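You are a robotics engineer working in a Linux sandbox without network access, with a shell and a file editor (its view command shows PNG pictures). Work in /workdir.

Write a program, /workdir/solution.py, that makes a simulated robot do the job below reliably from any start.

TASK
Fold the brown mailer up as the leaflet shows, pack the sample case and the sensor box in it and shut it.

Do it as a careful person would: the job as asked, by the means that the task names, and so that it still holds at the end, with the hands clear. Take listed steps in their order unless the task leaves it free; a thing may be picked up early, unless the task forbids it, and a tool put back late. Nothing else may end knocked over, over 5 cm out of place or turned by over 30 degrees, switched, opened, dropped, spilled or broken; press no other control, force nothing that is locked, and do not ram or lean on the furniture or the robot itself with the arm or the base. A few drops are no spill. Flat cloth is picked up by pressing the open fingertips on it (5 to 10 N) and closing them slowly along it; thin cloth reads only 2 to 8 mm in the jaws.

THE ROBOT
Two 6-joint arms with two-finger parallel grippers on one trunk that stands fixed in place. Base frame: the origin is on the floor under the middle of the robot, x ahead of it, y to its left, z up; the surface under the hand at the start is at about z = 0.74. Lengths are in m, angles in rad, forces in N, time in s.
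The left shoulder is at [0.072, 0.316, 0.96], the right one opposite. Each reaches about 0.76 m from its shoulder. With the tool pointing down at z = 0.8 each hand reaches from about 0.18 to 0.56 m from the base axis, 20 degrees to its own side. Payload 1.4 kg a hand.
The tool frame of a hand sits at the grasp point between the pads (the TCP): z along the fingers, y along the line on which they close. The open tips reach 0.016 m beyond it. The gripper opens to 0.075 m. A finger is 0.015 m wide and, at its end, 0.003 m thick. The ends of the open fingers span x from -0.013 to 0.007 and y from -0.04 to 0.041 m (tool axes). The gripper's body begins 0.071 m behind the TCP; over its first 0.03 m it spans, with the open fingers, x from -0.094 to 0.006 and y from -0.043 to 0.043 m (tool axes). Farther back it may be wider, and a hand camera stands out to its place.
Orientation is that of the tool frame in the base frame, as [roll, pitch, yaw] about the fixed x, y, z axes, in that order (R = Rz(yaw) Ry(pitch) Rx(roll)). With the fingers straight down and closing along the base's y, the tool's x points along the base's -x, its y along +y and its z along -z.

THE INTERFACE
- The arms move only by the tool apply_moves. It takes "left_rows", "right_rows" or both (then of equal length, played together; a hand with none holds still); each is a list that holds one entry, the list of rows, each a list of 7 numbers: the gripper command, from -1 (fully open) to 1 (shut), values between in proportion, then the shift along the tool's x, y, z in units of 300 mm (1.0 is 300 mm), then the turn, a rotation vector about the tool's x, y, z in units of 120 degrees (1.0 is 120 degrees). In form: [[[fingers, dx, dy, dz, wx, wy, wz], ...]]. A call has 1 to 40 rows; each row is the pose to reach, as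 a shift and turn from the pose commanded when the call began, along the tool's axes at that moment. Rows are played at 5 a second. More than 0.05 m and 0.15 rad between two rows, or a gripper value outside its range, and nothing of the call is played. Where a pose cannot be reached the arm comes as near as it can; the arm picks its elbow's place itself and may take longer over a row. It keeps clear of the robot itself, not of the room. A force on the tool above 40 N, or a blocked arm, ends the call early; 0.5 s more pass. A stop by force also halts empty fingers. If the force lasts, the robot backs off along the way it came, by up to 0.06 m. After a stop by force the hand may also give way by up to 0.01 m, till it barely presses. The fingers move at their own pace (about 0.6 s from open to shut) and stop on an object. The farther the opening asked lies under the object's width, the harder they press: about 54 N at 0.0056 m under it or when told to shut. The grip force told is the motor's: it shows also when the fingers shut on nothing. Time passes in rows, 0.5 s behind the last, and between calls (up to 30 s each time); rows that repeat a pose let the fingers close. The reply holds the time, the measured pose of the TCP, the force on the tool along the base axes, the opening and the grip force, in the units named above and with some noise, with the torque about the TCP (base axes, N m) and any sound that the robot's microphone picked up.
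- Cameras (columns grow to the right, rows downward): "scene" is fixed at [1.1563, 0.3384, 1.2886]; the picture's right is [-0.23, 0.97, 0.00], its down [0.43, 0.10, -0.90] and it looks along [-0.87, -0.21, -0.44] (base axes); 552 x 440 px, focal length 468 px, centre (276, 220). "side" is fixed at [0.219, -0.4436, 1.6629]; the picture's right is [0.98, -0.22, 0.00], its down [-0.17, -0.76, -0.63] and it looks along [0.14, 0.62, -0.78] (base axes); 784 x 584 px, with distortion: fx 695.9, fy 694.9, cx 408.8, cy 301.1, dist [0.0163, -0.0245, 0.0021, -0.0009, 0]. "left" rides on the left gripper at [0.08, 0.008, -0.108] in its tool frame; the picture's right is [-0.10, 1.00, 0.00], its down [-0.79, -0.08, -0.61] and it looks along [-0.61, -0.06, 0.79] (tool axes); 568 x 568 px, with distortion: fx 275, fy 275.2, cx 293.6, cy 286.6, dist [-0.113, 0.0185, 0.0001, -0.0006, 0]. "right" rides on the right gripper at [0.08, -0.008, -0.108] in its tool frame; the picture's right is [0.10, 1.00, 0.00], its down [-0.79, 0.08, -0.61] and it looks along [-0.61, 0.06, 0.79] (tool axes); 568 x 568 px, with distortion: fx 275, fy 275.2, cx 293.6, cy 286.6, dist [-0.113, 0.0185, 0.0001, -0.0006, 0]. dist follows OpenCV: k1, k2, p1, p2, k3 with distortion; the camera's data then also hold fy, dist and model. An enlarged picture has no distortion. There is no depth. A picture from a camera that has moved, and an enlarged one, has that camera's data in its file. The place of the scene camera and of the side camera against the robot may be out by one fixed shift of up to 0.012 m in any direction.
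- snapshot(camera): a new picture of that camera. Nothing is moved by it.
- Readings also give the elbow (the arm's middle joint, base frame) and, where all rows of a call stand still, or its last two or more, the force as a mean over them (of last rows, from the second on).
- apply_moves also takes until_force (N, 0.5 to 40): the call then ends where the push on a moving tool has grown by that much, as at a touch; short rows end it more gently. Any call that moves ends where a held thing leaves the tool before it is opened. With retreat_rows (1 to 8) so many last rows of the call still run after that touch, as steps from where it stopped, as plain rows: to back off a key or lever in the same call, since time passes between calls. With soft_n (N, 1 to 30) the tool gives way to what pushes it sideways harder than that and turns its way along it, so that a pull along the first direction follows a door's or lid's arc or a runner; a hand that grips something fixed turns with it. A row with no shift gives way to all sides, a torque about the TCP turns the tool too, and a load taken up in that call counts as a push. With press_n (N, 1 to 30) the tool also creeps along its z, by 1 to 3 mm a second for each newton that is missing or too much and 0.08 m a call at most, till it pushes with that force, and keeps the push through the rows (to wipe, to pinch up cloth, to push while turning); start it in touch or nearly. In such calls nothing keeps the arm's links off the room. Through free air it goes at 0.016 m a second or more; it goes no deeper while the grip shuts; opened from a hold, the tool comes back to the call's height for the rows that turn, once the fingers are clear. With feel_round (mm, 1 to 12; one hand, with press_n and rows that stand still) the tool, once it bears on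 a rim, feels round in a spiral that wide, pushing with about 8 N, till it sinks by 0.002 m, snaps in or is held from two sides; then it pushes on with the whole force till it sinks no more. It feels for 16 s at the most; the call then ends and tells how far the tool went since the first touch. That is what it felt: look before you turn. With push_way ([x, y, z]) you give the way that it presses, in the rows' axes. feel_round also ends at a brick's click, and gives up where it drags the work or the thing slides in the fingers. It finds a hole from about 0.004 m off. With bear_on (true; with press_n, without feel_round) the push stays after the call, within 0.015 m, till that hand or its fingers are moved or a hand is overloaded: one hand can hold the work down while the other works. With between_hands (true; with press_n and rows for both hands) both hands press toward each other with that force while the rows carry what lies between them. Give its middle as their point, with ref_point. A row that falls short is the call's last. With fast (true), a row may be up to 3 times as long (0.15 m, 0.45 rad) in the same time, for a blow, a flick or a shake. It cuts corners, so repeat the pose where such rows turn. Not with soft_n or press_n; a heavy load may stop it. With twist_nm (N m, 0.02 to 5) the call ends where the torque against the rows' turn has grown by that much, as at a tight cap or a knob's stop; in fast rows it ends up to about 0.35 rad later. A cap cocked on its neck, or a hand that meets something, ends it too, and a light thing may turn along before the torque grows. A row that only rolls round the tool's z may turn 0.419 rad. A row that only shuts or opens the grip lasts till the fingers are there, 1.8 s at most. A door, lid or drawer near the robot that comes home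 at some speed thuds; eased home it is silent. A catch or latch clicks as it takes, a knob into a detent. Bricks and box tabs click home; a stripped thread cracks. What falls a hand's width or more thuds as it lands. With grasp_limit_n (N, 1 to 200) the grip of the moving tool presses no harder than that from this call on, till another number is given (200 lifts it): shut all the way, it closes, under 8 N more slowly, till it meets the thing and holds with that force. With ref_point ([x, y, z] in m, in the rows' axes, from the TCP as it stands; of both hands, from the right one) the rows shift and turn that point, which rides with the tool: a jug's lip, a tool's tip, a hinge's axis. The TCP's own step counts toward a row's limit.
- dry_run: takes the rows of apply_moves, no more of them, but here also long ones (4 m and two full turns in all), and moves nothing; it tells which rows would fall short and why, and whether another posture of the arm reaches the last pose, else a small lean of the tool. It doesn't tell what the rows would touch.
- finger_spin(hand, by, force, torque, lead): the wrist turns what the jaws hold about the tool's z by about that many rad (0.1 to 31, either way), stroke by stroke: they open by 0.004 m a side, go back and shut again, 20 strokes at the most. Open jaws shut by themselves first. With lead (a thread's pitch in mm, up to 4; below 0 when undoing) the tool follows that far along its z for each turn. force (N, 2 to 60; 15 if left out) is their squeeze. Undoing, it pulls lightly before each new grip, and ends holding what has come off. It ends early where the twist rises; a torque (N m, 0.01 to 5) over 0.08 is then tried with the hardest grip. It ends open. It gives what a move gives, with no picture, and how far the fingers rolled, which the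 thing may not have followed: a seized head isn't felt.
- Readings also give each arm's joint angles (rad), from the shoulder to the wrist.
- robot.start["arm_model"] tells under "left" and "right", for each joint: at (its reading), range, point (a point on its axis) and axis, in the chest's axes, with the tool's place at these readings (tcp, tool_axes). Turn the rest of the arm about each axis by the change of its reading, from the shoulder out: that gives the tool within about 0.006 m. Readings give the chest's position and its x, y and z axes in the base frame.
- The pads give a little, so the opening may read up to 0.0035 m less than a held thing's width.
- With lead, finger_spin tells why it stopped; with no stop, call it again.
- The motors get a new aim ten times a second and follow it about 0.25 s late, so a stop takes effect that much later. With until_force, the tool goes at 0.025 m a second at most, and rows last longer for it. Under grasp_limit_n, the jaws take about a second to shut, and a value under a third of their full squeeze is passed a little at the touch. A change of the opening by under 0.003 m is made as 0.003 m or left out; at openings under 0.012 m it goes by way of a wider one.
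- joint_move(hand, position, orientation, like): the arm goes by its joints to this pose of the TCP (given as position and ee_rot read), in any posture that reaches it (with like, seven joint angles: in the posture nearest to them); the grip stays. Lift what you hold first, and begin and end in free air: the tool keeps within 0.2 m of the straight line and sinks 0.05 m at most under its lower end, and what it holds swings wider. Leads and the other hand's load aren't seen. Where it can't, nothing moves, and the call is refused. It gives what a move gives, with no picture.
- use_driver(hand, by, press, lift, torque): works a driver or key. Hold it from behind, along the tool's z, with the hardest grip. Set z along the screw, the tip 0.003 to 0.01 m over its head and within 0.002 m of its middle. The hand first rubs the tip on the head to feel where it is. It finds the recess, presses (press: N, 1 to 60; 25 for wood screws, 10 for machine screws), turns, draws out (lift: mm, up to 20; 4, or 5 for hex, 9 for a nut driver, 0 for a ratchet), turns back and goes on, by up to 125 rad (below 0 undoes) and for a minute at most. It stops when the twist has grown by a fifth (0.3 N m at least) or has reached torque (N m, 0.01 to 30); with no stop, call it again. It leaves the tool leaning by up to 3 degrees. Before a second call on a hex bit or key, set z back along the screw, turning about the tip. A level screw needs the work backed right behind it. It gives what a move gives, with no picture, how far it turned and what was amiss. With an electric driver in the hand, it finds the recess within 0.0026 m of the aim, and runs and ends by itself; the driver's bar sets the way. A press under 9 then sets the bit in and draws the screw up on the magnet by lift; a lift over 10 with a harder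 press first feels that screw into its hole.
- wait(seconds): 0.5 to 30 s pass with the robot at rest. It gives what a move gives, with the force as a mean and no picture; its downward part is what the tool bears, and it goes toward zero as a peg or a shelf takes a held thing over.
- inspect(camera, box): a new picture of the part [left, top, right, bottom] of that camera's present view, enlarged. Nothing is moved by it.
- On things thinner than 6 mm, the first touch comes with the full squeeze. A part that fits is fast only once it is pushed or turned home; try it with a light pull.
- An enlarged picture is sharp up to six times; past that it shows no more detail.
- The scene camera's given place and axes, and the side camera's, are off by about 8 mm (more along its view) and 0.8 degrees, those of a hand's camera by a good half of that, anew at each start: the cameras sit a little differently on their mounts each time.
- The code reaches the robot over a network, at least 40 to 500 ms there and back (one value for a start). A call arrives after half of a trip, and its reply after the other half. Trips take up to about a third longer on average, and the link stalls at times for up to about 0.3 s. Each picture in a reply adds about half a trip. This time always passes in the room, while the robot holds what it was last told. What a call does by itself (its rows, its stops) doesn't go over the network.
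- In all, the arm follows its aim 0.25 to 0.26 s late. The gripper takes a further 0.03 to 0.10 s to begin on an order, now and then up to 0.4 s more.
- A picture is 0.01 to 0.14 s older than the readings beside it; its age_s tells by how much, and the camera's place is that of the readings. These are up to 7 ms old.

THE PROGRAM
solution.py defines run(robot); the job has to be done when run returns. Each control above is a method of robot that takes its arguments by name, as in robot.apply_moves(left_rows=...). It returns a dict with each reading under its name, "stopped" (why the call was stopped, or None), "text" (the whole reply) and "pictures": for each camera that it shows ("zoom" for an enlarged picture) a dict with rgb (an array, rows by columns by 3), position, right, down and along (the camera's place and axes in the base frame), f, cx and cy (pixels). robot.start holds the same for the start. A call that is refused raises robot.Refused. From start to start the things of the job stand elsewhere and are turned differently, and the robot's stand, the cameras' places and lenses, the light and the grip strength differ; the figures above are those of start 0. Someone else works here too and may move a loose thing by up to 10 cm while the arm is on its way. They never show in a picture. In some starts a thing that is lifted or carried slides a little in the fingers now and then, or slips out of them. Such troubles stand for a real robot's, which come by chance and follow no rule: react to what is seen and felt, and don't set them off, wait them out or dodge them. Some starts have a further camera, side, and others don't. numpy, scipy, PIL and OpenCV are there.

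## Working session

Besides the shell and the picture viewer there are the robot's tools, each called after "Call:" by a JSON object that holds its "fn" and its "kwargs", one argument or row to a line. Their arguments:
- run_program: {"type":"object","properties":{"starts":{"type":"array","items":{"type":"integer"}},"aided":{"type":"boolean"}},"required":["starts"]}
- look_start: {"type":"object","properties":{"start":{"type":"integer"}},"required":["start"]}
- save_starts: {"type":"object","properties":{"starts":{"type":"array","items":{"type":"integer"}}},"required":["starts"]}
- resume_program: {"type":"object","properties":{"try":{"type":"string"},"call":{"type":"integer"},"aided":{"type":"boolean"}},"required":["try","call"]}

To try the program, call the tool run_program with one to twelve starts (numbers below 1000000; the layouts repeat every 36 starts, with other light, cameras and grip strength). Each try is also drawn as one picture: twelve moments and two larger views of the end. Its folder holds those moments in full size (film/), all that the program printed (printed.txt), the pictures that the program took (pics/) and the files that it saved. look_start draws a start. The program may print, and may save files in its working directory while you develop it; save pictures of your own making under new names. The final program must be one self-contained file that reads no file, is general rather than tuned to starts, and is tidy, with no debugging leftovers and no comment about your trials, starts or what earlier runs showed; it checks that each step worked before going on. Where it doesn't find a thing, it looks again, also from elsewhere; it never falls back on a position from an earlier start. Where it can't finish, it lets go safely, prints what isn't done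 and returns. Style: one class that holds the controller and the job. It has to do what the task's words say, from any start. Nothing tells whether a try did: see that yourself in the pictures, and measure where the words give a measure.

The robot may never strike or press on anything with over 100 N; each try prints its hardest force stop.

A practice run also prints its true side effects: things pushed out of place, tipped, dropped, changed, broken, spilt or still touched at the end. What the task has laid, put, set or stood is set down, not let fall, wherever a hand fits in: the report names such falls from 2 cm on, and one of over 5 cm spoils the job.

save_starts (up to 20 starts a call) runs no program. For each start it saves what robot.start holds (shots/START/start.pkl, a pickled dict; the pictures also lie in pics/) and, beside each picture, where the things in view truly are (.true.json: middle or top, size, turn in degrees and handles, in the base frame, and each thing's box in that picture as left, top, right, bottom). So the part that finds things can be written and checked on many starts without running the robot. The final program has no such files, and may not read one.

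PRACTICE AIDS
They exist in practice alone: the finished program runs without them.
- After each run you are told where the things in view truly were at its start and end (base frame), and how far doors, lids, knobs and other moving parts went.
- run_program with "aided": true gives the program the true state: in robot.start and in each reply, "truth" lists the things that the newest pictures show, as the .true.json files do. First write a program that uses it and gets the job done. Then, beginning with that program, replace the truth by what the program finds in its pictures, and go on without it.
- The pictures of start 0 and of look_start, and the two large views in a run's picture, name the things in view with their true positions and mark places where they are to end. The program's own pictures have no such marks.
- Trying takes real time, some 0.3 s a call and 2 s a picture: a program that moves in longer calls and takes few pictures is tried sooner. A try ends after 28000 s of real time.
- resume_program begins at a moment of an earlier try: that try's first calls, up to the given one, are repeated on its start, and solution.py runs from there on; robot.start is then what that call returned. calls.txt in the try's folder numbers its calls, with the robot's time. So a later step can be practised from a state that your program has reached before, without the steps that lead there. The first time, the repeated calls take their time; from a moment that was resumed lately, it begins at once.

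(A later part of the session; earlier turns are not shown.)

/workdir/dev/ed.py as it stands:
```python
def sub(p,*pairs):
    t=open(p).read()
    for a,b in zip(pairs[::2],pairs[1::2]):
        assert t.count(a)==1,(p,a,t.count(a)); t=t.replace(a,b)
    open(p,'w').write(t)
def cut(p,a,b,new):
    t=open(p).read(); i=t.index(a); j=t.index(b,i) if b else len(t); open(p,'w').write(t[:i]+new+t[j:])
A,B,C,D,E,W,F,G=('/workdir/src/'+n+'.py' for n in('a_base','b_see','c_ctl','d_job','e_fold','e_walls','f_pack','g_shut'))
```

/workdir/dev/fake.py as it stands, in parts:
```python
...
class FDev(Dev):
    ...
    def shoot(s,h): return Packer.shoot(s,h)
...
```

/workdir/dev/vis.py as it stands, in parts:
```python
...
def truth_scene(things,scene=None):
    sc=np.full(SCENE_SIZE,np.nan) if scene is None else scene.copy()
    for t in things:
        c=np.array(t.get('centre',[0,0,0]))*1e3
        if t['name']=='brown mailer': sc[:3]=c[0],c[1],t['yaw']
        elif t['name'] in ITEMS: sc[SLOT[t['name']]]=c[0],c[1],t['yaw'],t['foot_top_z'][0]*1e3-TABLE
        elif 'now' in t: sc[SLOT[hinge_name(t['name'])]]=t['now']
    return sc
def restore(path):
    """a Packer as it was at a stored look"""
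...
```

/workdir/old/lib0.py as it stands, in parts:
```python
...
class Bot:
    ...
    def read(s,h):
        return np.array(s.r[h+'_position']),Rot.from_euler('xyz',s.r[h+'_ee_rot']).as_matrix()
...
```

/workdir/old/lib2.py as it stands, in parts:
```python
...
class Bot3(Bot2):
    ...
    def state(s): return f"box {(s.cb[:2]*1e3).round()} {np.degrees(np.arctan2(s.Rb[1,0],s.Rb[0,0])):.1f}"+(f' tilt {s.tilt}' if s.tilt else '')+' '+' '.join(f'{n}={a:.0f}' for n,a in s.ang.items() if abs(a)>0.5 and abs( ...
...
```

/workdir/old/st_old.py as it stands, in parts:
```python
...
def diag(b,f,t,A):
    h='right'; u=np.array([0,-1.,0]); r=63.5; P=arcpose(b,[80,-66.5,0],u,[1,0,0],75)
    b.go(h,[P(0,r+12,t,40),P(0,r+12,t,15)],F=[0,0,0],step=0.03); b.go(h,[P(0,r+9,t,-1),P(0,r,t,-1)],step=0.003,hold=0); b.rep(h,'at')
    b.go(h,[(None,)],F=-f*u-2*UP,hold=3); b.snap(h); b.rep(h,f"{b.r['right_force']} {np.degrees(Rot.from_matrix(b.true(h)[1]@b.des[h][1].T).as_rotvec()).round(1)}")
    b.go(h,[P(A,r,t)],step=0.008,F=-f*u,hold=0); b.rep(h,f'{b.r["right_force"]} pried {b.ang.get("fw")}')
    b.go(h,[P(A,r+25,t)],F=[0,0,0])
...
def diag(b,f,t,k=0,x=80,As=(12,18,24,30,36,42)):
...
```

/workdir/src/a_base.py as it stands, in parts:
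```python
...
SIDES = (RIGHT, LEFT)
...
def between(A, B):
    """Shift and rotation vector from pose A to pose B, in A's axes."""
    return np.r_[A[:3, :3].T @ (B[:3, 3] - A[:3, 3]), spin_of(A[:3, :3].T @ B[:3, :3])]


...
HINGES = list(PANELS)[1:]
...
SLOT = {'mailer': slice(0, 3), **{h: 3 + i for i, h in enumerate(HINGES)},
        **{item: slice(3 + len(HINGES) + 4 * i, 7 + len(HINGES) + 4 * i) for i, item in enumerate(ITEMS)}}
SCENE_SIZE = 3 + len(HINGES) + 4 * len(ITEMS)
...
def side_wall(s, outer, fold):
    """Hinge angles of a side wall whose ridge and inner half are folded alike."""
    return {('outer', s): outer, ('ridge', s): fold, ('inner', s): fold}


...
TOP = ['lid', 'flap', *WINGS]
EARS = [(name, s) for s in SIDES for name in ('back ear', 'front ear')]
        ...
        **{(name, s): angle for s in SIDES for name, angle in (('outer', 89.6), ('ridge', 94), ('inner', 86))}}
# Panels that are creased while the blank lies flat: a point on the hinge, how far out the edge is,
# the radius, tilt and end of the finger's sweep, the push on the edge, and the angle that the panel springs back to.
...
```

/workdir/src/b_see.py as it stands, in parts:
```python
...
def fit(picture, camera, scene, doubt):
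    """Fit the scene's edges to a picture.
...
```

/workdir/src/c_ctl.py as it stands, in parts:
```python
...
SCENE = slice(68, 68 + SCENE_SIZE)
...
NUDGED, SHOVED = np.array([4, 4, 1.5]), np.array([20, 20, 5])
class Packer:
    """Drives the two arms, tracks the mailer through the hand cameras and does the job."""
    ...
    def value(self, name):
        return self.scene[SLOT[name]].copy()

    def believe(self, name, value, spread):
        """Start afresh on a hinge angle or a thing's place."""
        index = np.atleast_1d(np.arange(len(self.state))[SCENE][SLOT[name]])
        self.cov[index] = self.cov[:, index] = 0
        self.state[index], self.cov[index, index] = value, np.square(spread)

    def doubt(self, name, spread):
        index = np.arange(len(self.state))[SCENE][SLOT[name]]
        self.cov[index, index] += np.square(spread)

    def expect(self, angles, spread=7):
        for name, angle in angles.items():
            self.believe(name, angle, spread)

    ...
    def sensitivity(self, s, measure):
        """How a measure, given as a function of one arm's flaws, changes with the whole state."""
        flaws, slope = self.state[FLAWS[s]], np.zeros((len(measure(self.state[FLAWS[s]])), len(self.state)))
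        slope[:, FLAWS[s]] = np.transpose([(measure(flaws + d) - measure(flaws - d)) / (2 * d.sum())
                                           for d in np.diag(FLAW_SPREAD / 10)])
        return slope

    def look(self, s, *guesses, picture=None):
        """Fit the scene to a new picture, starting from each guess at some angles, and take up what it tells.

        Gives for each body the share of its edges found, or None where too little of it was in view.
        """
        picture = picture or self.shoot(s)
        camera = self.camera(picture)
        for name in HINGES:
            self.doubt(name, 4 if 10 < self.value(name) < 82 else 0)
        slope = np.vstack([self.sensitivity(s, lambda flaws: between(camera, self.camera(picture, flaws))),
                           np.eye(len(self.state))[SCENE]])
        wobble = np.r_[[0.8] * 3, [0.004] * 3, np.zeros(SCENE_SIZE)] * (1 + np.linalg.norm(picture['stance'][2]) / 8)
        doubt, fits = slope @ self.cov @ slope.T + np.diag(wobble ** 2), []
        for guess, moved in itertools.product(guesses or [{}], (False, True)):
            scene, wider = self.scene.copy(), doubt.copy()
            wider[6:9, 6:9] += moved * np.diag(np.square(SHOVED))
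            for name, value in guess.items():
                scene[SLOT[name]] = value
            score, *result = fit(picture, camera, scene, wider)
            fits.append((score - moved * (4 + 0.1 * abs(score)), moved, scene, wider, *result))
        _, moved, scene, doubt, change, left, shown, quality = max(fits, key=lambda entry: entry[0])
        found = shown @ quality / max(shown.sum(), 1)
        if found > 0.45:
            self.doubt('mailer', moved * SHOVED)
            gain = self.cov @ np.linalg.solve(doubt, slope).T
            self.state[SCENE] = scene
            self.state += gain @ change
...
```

```bash
cd /workdir && cat src/b_see.py
```

```text
# ---------------------------------------------------------------- seeing

def project(picture, points):
    """Pixels of points given in the camera's frame; what lies behind or far aside falls outside the picture."""
    xy = points[..., :2] / np.maximum(points[..., 2:], 1e-3)
    x, y = xy[..., 0], xy[..., 1]
    k1, k2, p1, p2, _ = picture.get('dist', [0] * 5)
    r2 = np.minimum(x * x + y * y, 4)
    scale = 1 + r2 * (k1 + r2 * k2) + 2 * (p1 * y + p2 * x)
    return np.stack([picture['f'] * (x * scale + p2 * r2) + picture['cx'],
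                     picture.get('fy', picture['f']) * (y * scale + p1 * r2) + picture['cy']], -1)


def mounted(picture):
    """The camera's pose as the motors read it."""
    return pose(frame(picture['along'], picture['right']), 1000 * np.array(picture['position']) - TABLE * Z)


def pixels(picture, camera, points):
    return project(picture, (points - camera[:3, 3]) @ camera[:3, :3])


def sample(image, uv, border=0):
    uv = np.clip(uv, -99, 9999).astype('f4').reshape(len(uv), -1, 2), uv.shape[:-1]
    values = cv2.remap(image, uv[0], None, cv2.INTER_LINEAR, borderValue=border)
    return values.reshape(uv[1] + image.shape[2:])


def develop(picture, camera, arms, grey):
    """Add to a picture what is read from it: colours, where it shows card, and where no arm hides the view."""
    picture['light'] = cv2.GaussianBlur(picture['rgb'].astype('f4'), (0, 0), 0.7) + 40
    smooth = cv2.GaussianBlur(picture['light'], (0, 0), 1.0)
    picture['tint'] = tint = np.log(smooth[..., [0, 1]] / smooth[..., [1, 2]]) - grey
    picture['card'] = np.clip((tint.sum(2) - 0.1) / 0.08, 0, 1) * (tint.min(2) > 0.02).astype('f4')
    rows, columns = (size // 3 for size in tint.shape[:2])
    lens = np.array([[picture['f'], 0, picture['cx']], [0, picture['fy'], picture['cy']], [0, 0, 1]])
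    uv = (grid(range(rows), range(columns))[:, None, ::-1] + 0.5) * tint.shape[0] / rows - 0.5
    xy = cv2.undistortPoints(uv, lens, np.array(picture['dist'], float))[:, 0]
    sights, radii = (arms[:, :3] - camera[:3, 3]) @ camera[:3, :3], arms[:, 3] * 1.1 + 3.5
    tangents = (sights ** 2).sum(1) - radii ** 2
    hidden = unit(np.c_[xy, np.ones(len(xy))]) @ sights[tangents > 0].T > np.sqrt(tangents[tangents > 0])
    picture['clear'] = cv2.resize(1 - hidden.any(1).reshape(rows, columns).astype('f4'), tint.shape[1::-1])


def cast(poses, eye, points):
    """For rays from the eye through points: the share of the way to the first face hit, and that face's normal."""
    normals = PLANES[..., :3] @ poses[:, :3, :3].transpose(0, 2, 1)
    height = ((eye - poses[:, None, :3, 3]) * normals).sum(2) + PLANES[..., 3]
    rate = (normals.astype('f4') @ (points - eye).T.astype('f4')) + np.float32(1e-9)
    share = -height.astype('f4')[..., None] / rate
    enter = np.where(rate < 0, share, 0)
    first = enter.max(1)
    first[(first >= np.where(rate > 0, share, np.inf).min(1)) | (first <= 0)] = 99
    body, ray = first.argmin(0), np.arange(len(points))
    return first[body, ray], normals[body, enter[body, :, ray].argmax(1)], body


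def edge_points(edges, poses, shift=0):
    T = poses[edges[:, 0].astype(int)]
    return np.einsum('nij,nj->ni', T[:, :3, :3], edges[:, 1:4] + shift) + T[:, :3, 3]


def visible(picture, camera, scene):
    """The edge points that should show: their rows, pixels, normals, weights, and on which side no card lies."""
    poses, eye = placed(scene), camera[:3, 3]
    points = edge_points(EDGES, poses)
    keep = sample(picture['clear'], pixels(picture, camera, points)) > 0.99
    edges, points = EDGES[keep], points[keep]
    keep = (1 - cast(poses, eye, points)[0]) * np.linalg.norm(points - eye, axis=1) < 1.0
    edges, points = edges[keep], points[keep]
    uv = pixels(picture, camera, points)
    way, across = edge_points(edges, poses, edges[:, 4:7]) - points, edge_points(edges, poses, edges[:, 7:] * Z) - points
    along = pixels(picture, camera, points + way) - uv
    normal = unit(along + 1e-9) @ [[0, 1], [-1, 0]]
    aside = unit(np.cross(points - eye, way))
    aside *= 4 / ((pixels(picture, camera, points + aside) - uv) * normal).sum(1)[:, None]
    (near, face, body), (far, other, second) = cast(poses, eye, points - aside), cast(poses, eye, points + aside)
    rise = ((near[:, None] * (points - aside - eye) - far[:, None] * (points + aside - eye)) * face).sum(1)
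    differ = ((face * other).sum(1) < 0.93) | (abs(rise) > 5) | (np.maximum(near, far) == 99)
    band = abs(((pixels(picture, camera, points + across) - uv) * normal).sum(1))
    keep = differ & (np.minimum(near, far) < 99) & ((((points - eye) * across).sum(1) > 0) | (band > 4))
    bare = ((far == 99) | (second >= len(PANELS))) * 1 - ((near == 99) | (body >= len(PANELS)))
    weight = np.minimum(np.linalg.norm(along, axis=1) / 1.5, 1.5)
    return edges[keep], uv[keep], normal[keep], weight[keep], bare[keep]


def steps_across(picture, edges, uv, normal, bare, reach):
    """Strength and exact offset of the brightness steps along each edge point's normal."""
    offsets = np.arange(-reach - 5, reach + 6)
    line = uv[:, None] + offsets[:, None] * normal[:, None]
    along = (normal @ [[0, 2], [-2, 0]])[:, None]
    light = sum(sample(picture['light'], line + k * along, (40,) * 3) for k in (-1, 0, 1))
    card, clear = sample(picture['card'], line), sample(picture['clear'], line)
    step = np.linalg.norm((light[:, 2:] - light[:, :-2]) / (light[:, 2:] + light[:, :-2]), axis=2)
    before, here, after = step[:, 3:-5], step[:, 4:-4], step[:, 5:-3]
    strength = np.maximum(here - 0.02, 0) / (here + 0.04) * ((here >= before) & (here > after))
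    strength *= np.minimum(clear[:, 2:-8], clear[:, 8:-2]) > 0.99
    low, high, bare = card[:, :-10], card[:, 10:], bare[:, None]
    inside, outside = np.where(bare > 0, low, high), np.where(bare > 0, high, low)
    fits = np.where(bare, np.maximum(inside, card[:, 5:-5]) * (1 - 0.6 * outside), 0.8 * np.maximum(low, high))
    strength *= np.where(edges[:, :1] < len(PANELS), fits, 1)
    exact = offsets[5:-5] + np.clip((before - after) / (2 * (before + after - 2 * here) - 1e-9), -0.5, 0.5)
    return strength.astype('f4'), exact.astype('f4')


def align(slope, weight, strength, exact, starts, blurs, spent):
    """Pull many starts onto the steps found, coarse to fine; slope is pixels per unit of spread."""
    reach, rows, size = strength.shape[1] // 2, np.arange(len(slope)), slope.shape[1]
    squares = (slope[:, :, None] * slope[:, None]).reshape(len(slope), -1).astype('f4')

    def blurred(table, blur):
        return cv2.GaussianBlur(table, (0, 1), blur, borderType=cv2.BORDER_CONSTANT) * blur * 2.507

    def cells(z):
        return rows, np.clip(np.rint(z @ slope.T).astype(int) + reach, 0, 2 * reach)

    z = starts
    for blur in blurs:
        mass = blurred(strength, blur) + 1e-6
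        goal, trust = blurred(strength * exact, blur) / mass, weight[:, None] * mass / (mass + 0.3) / (1 + blur ** 2)
        for _ in range(2):
            at = cells(z)
            information = (trust[at].astype('f4') @ squares).reshape(-1, size, size) + np.eye(size)
            z = np.linalg.solve(information, ((trust[at] * goal[at]) @ slope - spent)[..., None])[..., 0]
    return z, np.minimum(mass[cells(z)], 0.8), information


def fit(picture, camera, scene, doubt):
    """Fit the scene's edges to a picture.

    The unknowns are a step of the camera and a change of the scene, with covariance `doubt`.
    Gives a score, the change, its covariance, and for each body how much of it showed and how well.
    """
    root, rng = np.linalg.cholesky(doubt), np.random.default_rng(0)
    z = np.zeros(len(doubt))
    for tries, blurs in ((96, (6, 3, 1.5)), (32, (3, 1.5)), (1, (1.5, 1.1))):
        change = root @ z
        edges, uv, normal, weight, bare = visible(picture, stepped(camera, change[:6]), scene + change[6:])
        if len(edges) < 20:
            return -1e3, 0 * z, doubt, np.zeros(len(BODIES)), np.zeros(len(BODIES))
        points, slope = edge_points(edges, placed(scene + change[6:])), []
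        for k, nudge in enumerate(np.diag(np.sqrt(np.diag(doubt)) * 1e-2)):
            moved = edge_points(edges, placed(scene + (change + nudge)[6:])) if k >= 6 else points
            shifted = pixels(picture, stepped(camera, (change + nudge)[:6]), moved)
            slope.append(((shifted - uv) * normal).sum(1) / nudge[k])
        slope = np.transpose(slope) @ root
        reach = int(np.clip(3 * np.percentile(np.linalg.norm(slope, axis=1), 95), 10, 70)) if tries > 1 else 8
        strength, exact = steps_across(picture, edges, uv, normal, bare, reach)
        starts = rng.normal(size=(tries, len(z))) * np.linspace(0, 1.5, tries)[:, None]
        if tries < 96:
            starts *= rng.random(starts.shape) < 0.15
        step, match, information = align(slope, weight, strength, exact, starts, blurs, z)
        score = (match - 0.25) @ weight - 0.5 * ((z + step) ** 2).sum(1)
        best = score.argmax()
        z = z + step[best]
    body = edges[:, 0].astype(int)
    shown = np.bincount(body, weight, len(BODIES))
    quality = np.bincount(body, weight * (match[0] > 0.25), len(BODIES)) / np.maximum(shown, 1e-6)
    return score[0], root @ z, root @ np.linalg.solve(information[0], root.T), shown, quality


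def colours(picture, camera):
    """Add maps (0 to 1) of the colours that the items have, bright ones judged against the table."""
    red_green, green_blue = picture['tint'].transpose(2, 0, 1)
    light, card = picture['light'].mean(2), picture['card']
    spots = pixels(picture, camera, grid(range(300, 660, 15), range(-380, 460, 15), [0]))
    bare = sample(light, spots)[(sample(picture['clear'], spots) > 0.99) & (sample(card, spots) < 0.1)]
    bright = np.clip((light / (np.median(bare) if len(bare) > 20 else 120) - 1.3) / 0.15, 0, 1)
    maps = {'white': bright * (1 - card) * (red_green + green_blue > -0.15),
            'blue': (-red_green - green_blue - 0.15) / 0.1, 'red': (red_green - np.maximum(green_blue, 0) - 0.15) / 0.1,
            'green': (np.minimum(-red_green, 2 * green_blue + 0.03) - 0.03) / 0.05}
    picture.update({name: np.clip(image, 0, 1).astype('f4') for name, image in maps.items()})


def shade(views, colour, points):
    """How much of a colour the views show at the points, and how many views show each."""
    found = seen = 0
    for picture, camera in views:
        uv = pixels(picture, camera, points)
        clear = sample(picture['clear'], uv)
        found, seen = found + clear * sample(picture[colour], uv), seen + clear
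    return found, seen


TABLE_CELLS = grid(range(100, 900, 8), range(-720, 720, 8), [0]).reshape(100, 180, 3)


def table_cell(points):
    return (points[..., 1::-1] - TABLE_CELLS[0, 0, 1::-1]) / 8


def table_map(views, blank_pose):
    """For each cell, how far it lies inside the free table top; the blank and small things do not count."""
    (white, seen), (card, _) = (shade(views, colour, TABLE_CELLS) for colour in ('white', 'card'))
    covered = np.zeros(seen.shape, 'u1')
    cv2.fillConvexPoly(covered, cv2.convexHull(np.rint(table_cell(carried(blank_pose, OUTLINE))).astype('i4')), 1)
    card = card * (1 - cv2.dilate(covered, np.ones((9, 9), 'u1')))
    beyond = cv2.morphologyEx((white + card > 0.4 * seen - 0.01).astype('u1'), cv2.MORPH_CLOSE, np.ones((3, 3), 'u1'))
    _, labels, stats, _ = cv2.connectedComponentsWithStats(beyond)
    beyond &= stats[labels, cv2.CC_STAT_AREA] > 220
    return 8 * cv2.distanceTransform(1 - beyond, cv2.DIST_L2, 5)


def marks(thing, scene):
    """Points of a thing with the colour they should show (weight above 0) or should not."""
    if thing == 'sample case':
        rim = np.vstack([grid((-54, 0, 54), (-22, 22), [15]), grid((-54, 0, 54), (-14, 14), [15])])
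        return [(rim, 'blue', 0.6), (grid((15, 30, 45), (-12, 12), [19]), 'red', 0.4)]
    if thing == 'sensor box':
        ring = np.vstack([grid((-40, 0, 40), (-48, 48), [0]), grid((-76, 76), (-20, 20), [0])])
        return [(grid(range(-44, 45, 22), (-19, -8, 3), [20]), 'white', 0.7),
                (grid(range(-44, 45, 22), (13, 19), [20]), 'green', 0.5), (ring, 'white', -0.7)]
    if thing == 'blank':
        points = grid(range(-270, 271, 36), range(-160, 360, 36), [CARD / 2])
        off = np.array([from_things(np.r_[point, 0][None], placed(0 * scene))[:len(PANELS)].min() for point in points])
        return [(points[off <= 0], 'card', 1), (points[(off > 15) & (off < 60)], 'card', -1)]
    angles = {name: scene[SLOT[name]] for name in HINGES}
    points = []
    for name, (_, _, _, outline) in PANELS.items():
        corners = cv2.convexHull(np.array(outline, 'f4'))[:, 0]
        corners = corners - 7 * unit(corners - corners.mean(0))
        points.extend(carried(folded(name, angles), np.c_[corners, np.full(len(corners), CARD / 2)]))
    return [(np.array(points), 'card', 1)]


def hunt(views, marked, middle, spread, table=None):
    """The x, y and yaw within `spread` of `middle` at which the marks fit the views best, and how well."""
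    def score(places):
        cos, sin = polar(places[:, 2:])
        total = 0 if table is None else np.minimum(sample(table, table_cell(places[:, :2])) / 20 - 1, 0)
        for points, colour, weight in marked:
            x, y, z = points.T
            world = np.stack([places[:, :1] + cos * x - sin * y, places[:, 1:2] + sin * x + cos * y, z + 0 * cos], -1)
            found, seen = shade(views, colour, world.astype('f4'))
            total = total + weight * ((found + 0.03) / (seen + 0.1)).mean(1)
        return total

    rng = np.random.default_rng(0)
    places = middle + rng.uniform(-1, 1, (8000, 3)) * spread
    for size in (16, 9, 5, 2.5):
        best = places[np.argsort(-score(places))[:int(6 * size)]]
        places = np.vstack([best, np.repeat(best, 25, 0) + rng.normal(size=(25 * len(best), 3)) * [size, size, size / 2]])
    scores = score(places)
    return places[scores.argmax()], scores.max()


def apex(picture, uv):
    """Pixel of the fingertip that is expected near uv, if it stands out against card."""
    left, top = np.rint(uv).astype(int) - 32
    window = cv2.resize(picture['rgb'][top:top + 76, left:left + 64, 0], None, fx=4, fy=4, interpolation=cv2.INTER_CUBIC)
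    dark, light = np.percentile(window, [3, 75])
    count, labels = cv2.connectedComponents((window < (dark + light) / 2).astype('u1'))
    if light - dark < 70 or not labels[-1].any():
        return None
    finger = labels == np.bincount(labels[-1])[1:].argmax() + 1
    first = np.argmax(finger.sum(1) > 6)
    widths = finger[first:first + 48].sum(1) / 4
    if first == 0 or len(widths) < 48 or not (5 < widths[16] < 12 and 12 < widths[47] < 22):
        return None
    return np.array([left + (np.nonzero(finger[first:first + 8])[1].mean() + 0.5) / 4 - 0.5, top + first / 4 - 0.5])
```

```bash
cd /workdir && cat dev/vis.py | head -24 && ls runs | tail -40 | tr '\n' ' ' && grep -n "def survey" -A3 src/d_job.py | head -5 && du -sh runs
```

```text
import json,glob,pickle,time,sys,os
os.environ.setdefault('OMP_NUM_THREADS','1')
from PIL import Image
np.set_printoptions(precision=2,suppress=True,linewidth=200)
def loadpic(path):
    c=json.load(open(path[:-4]+'.json')); c['rgb']=np.array(Image.open(path).convert('RGB')); return c
def campose(c): return pose(np.array([c['right'],c['down'],c['along']]).T,np.array(c['position'])*1e3-[0,0,TABLE])
def overlay(pic,cam,scene,k=1,col=None):
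    im=pic['rgb'].copy(); im[pic['clear']<0.5]=im[pic['clear']<0.5]//2+np.array([0,0,60],'u1'); im=cv2.resize(im,None,fx=k,fy=k,interpolation=cv2.INTER_CUBIC)
    e,uv,n,w,bare=visible(pic,cam,scene)
    for p,b in zip(uv,bare): cv2.circle(im,tuple(np.rint(((p+.5)*k-.5)*16).astype(int)),int(14*max(1,k*0.7)),(0,255,0) if b else (0,80,255),-1,cv2.LINE_AA,4)
    return im
def sheet(ims,cols,w=None,out='tmp/a.png'):
    if w: ims=[cv2.resize(i,(w,w*i.shape[0]//i.shape[1]),interpolation=cv2.INTER_AREA) for i in ims]
    ims=list(ims)+[ims[0]*0]*(-len(ims)%cols); Image.fromarray(np.vstack([np.hstack(ims[i:i+cols]) for i in range(0,len(ims),cols)])).save(out)
def hinge_name(n):
    n=n.replace('brown mailer ',''); s=1 if n.startswith('right') else -1
    for k,v in (('tuck flap','flap'),('wing',('wing',s)),('lid','lid'),('front ear',('front ear',s)),('back ear',('back ear',s)),('outer',('outer',s)),('top',('ridge',s)),('inner',('inner',s)),('front wall','front'),('back wall','back')):
        if k in n: return v
def truth_scene(things,scene=None):
    sc=np.full(SCENE_SIZE,np.nan) if scene is None else scene.copy()
    for t in things:
        c=np.array(t.get('centre',[0,0,0]))*1e3
        if t['name']=='brown mailer': sc[:3]=c[0],c[1],t['yaw']
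060_start4 060_start8 061_start23 061_start8 062_start23 062_start8 063_start8 064_start8 065_start8 066_start8 067_start23 068_start34 069_start34 070_start34 071_start34 072_start34 073_start34 074_start34 075_start34 076_start34 077_start34 078_start34 079_start34 080_start34 081_start34 082_start34 083_start34 084_start34 085_start34 086_start34 087_start34 088_start34 089_start34 090_start34 091_start34 092_start34 093_start34 094_start34 095_start34 096_start34 56:    def survey(self):
57-        """Find the flat blank, the items, and the free part of the table."""
58-        self.let_go()
59-        pictures = [picture for s in SIDES for picture in self.find_blank(s)]
578M	runs
```

```bash
cd /workdir && python3 - <<'Q'
exec(open('dev/ed.py').read())
# --- look split up, refold
cut(C,'    def look(self','        for guess, moved in','''    def uncertainty(self, picture):
        """How a picture's camera and the scene depend on the state, and their covariance."""
        camera = self.camera(picture)
        slope = np.vstack([self.sensitivity(picture['hand'], lambda flaws: between(camera, self.camera(picture, flaws))),
                           np.eye(len(self.state))[SCENE]])
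        wobble = np.r_[[0.8] * 3, [0.004] * 3, np.zeros(SCENE_SIZE)] * (1 + np.linalg.norm(picture['stance'][2]) / 8)
        return slope, slope @ self.cov @ slope.T + np.diag(wobble ** 2)

    def guessed(self, angles):
        scene = self.scene.copy()
        scene[[SLOT[name] for name in angles]] = list(angles.values())
        return scene

    def refold(self, pictures):
        """Try the folds at all their angles, one after the other, and keep those that fit the pictures best."""
        def fitted(guess):
            scene = self.guessed(guess)
            scores, changes, *_ = zip(*[fit(picture, camera, scene, doubt) for picture, camera, doubt in views])
            index = [0, 1, 2, *[SLOT[name] for name in guess]]
            scene[index] += np.mean(changes, 0)[6:][index]
            return sum(scores), scene

        self.expect({name: self.value(name) for name in HINGES}, 6)
        self.believe('mailer', self.value('mailer'), SHOVED / 2)
        views = [(picture, self.camera(picture), self.uncertainty(picture)[1]) for picture in pictures]
        for guesses in FOLDS * 2:
            fits = [fitted(guess) for guess in ({name: self.value(name) for name in guesses[0]}, *guesses)]
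            _, (score, self.state[SCENE]) = max(enumerate(fits), key=lambda entry: entry[1][0] + 3 * (entry[0] == 0))
        return score

    def look(self, s, *guesses, picture=None):
        """Fit the scene to a new picture, starting from each guess at some angles, and take up what it tells.

        Gives for each body the share of its edges found, or None where too little of it was in view.
        """
        picture = picture or self.shoot(s)
        for name in HINGES:
            self.doubt(name, 4 if 10 < self.value(name) < 82 else 0)
        camera, (slope, doubt), fits = self.camera(picture), self.uncertainty(picture), []
''')
sub(C,'''            scene, wider = self.scene.copy(), doubt.copy()
''','''            scene, wider = self.guessed(guess), doubt.copy()
''','''            for name, value in guess.items():
                scene[SLOT[name]] = value
''','')
sub(A,"# Panels that are creased while","""FOLDS = [*[[{name: angle} for angle in range(0, 91, 18)] for name in ('front', 'back')],
         *[[side_wall(s, *angles) for angles in ((0, 0), (23, 0), (46, 4), (48, 27), (48, 54), (90, 90))] for s in SIDES],
         *[[{name: angle} for angle in range(0, 91, 18)] for name in TOP + EARS]]
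# Panels that are creased while""")
Q
cat > tmp/rf.py <<'Q'
import sys
exec(''.join(open(f'/workdir/src/{n}.py').read() for n in('a_base','b_see','c_ctl'))); exec(open('/workdir/dev/vis.py').read())
def short(n): return n[:5] if isinstance(n,str) else 'rl'[n[1]<0]+''.join(w[0] for w in n[0].split())
def test(run,ns,mess):
    R=[restore(glob.glob(f'/workdir/runs/{run}_*/looks/{n:04d}.pkl')[0]) for n in ns]; b=R[0][0]; pics=[r[2] for r in R]
    tr=np.full(SCENE_SIZE,np.nan)
    for r in R: tr=truth_scene(r[0].d['reply'].get('truth',[]),tr)
    mess(b); t=time.time(); sc=b.refold(pics)
    print(run,ns,'score %.0f'%sc,'t %.0f'%(time.time()-t),(b.scene[:3]-tr[:3]).round(1),*[f'{short(n)}={b.value(n):.0f}'+(f'!{tr[SLOT[n]]:.0f}' if abs(b.value(n)-tr[SLOT[n]])>5 else '?'*bool(np.isnan(tr[SLOT[n]]))) for n in HINGES],[round(Packer.look(b,p['hand'],picture=p)['mailer'],2) for p in pics])
def zero(b): b.state[SCENE][3:19]=0
if __name__=='__main__':
    for run,ns in (('094',(419,421)),('096',(429,431))):
        for m in (lambda b:0,zero): test(run,ns,m)
Q
tail -11 dev/vis.py; python3 tmp/rf.py
```

```text
        elif t['name'] in ITEMS: sc[SLOT[t['name']]]=c[0],c[1],t['yaw'],t['foot_top_z'][0]*1e3-TABLE
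        elif 'now' in t: sc[SLOT[hinge_name(t['name'])]]=t['now']
    return sc
def restore(path):
    """a Packer as it was at a stored look"""
    d=pickle.load(open(path,'rb')); b=Packer.__new__(Packer)
    for k in('state','cov','sent','push','grey','joints','gap','heading','mount'): setattr(b,k,d[k])
    b.trim={s:np.zeros(3) for s in SIDES}; b.reply=d['reply']; h=d['h']; rgb=cv2.imdecode(d['jpg'],1)
    class R:
        def snapshot(camera): return {'pictures':{camera:dict(d['pic'],rgb=rgb)}}
    b.robot=R; b.d=d; return b,h,b.shoot(h)
094 (419, 421) score 95 t 24 [ 2.  -2.5  0.1] front=92 back=92 lid=69 flap=34 rfe=90 rbe=90 ro=88 rr=90 ri=86 rw=90 lfe=90 lbe=90 lo=91 lr=89 li=90 lw=91 [np.float64(0.83), np.float64(0.84)]
094 (419, 421) score -4 t 29 [ 1.5 -3.3  0. ] front=88 back=16!91 lid=1!69 flap=1!34 rfe=90 rbe=-2!90 ro=86 rr=87!93 ri=90 rw=-1!89 lfe=0!90 lbe=17!90 lo=90 lr=89 li=90 lw=-0!89 [np.float64(0.39), np.float64(0.45)]
096 (429, 431) score 93 t 26 [ 1.5 -4.3 -0.3] front=89 back=91 lid=88 flap=89 rfe=18!90 rbe=20? ro=90 rr=90 ri=90 rw=54!89 lfe=55? lbe=34? lo=90 lr=93 li=86 lw=90 [np.float64(0.74), np.float64(0.72)]
096 (429, 431) score 56 t 29 [ 2.3 -3.8 -0.5] front=89 back=18!91 lid=1!91 flap=17!89 rfe=-2!90 rbe=-1? ro=90 rr=90 ri=89 rw=-0!89 lfe=-1? lbe=-0? lo=90 lr=88 li=88 lw=0!89 [np.float64(0.63), np.float64(0.55)]
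```

```bash
cd /workdir && grep -h " look " runs/073_*/log.txt | cut -c1-60 | tail -4; cat > tmp/rf2.py <<'Q'
exec(open('/workdir/tmp/rf.py').read().split("if __name__")[0])
ns=sorted(int(f[-8:-4]) for f in glob.glob('/workdir/runs/073_*/looks/*.pkl')); print(ns)
def up(b): b.expect({'front':90,'back':90,**dict.fromkeys(EARS,84),**side_wall(1,90,90)})
for n in ns[-3:]:
    for m in (up,zero): test('073',(n,),m)
Q
python3 tmp/rf2.py
```

```text
207 look r 0.64 d[ 1.7 -0.1  0.1] box[391.2   1.7 -90.2] e[ 
213 look r 0.53 d[ 0.8 -1.   0.2] box[392.1   2.4 -90.3] e[ 
224 look l 0.57 d[ -3.8 -30.5   0.2] box[397.   -3.3 -88.9] 
232 look r 0.44 d[0. 0. 0.] box[397.   -3.3 -88.9] e[ 5.  -3
[131, 136, 147, 149, 160, 165, 170, 181, 186, 195, 198, 207, 213, 224, 232]
073 (213,) score 48 t 13 [ 3.7  1.2 -0.1] front=15 back=20 lid=5? flap=-0? rfe=65 rbe=64 ro=42 rr=2 ri=3 rw=-0? lfe=38!67 lbe=36!65 lo=50 lr=1 li=0 lw=-1? [np.float64(0.71)]
073 (213,) score 48 t 13 [ 3.7  0.8 -0.1] front=13!18 back=21 lid=4? flap=0? rfe=65 rbe=65 ro=43 rr=2 ri=3 rw=0? lfe=77!67 lbe=36!65 lo=47 lr=4 li=4 lw=-1? [np.float64(0.71)]
073 (224,) score 26 t 13 [ 0.2 -4.4  0.1] front=89 back=22 lid=1? flap=1? rfe=84 rbe=67 ro=45 rr=4 ri=4 rw=-1? lfe=83 lbe=71!65 lo=46 lr=1 li=0 lw=2? [np.float64(0.55)]
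073 (224,) score 42 t 12 [ 0.2 -4.2  0.1] front=89 back=22 lid=0? flap=1? rfe=0!84 rbe=42!65 ro=45 rr=3 ri=4 rw=-0? lfe=85 lbe=69 lo=45 lr=4 li=4 lw=1? [np.float64(0.83)]
073 (232,) score 42 t 12 [ 3.6 -1.9 -0.4] front=70!91 back=22 lid=-0? flap=-0? rfe=92? rbe=65 ro=41 rr=2 ri=2 rw=-4 lfe=84 lbe=69 lo=50!39 lr=27!1 li=27!1 lw=2? [np.float64(0.71)]
073 (232,) score 40 t 11 [ 3.1 -2.  -0.2] front=35!91 back=22 lid=1? flap=0? rfe=0? rbe=65 ro=43 rr=1 ri=2 rw=-5!0 lfe=0!88 lbe=60 lo=48!39 lr=27!1 li=27!1 lw=1? [np.float64(0.58)]
```

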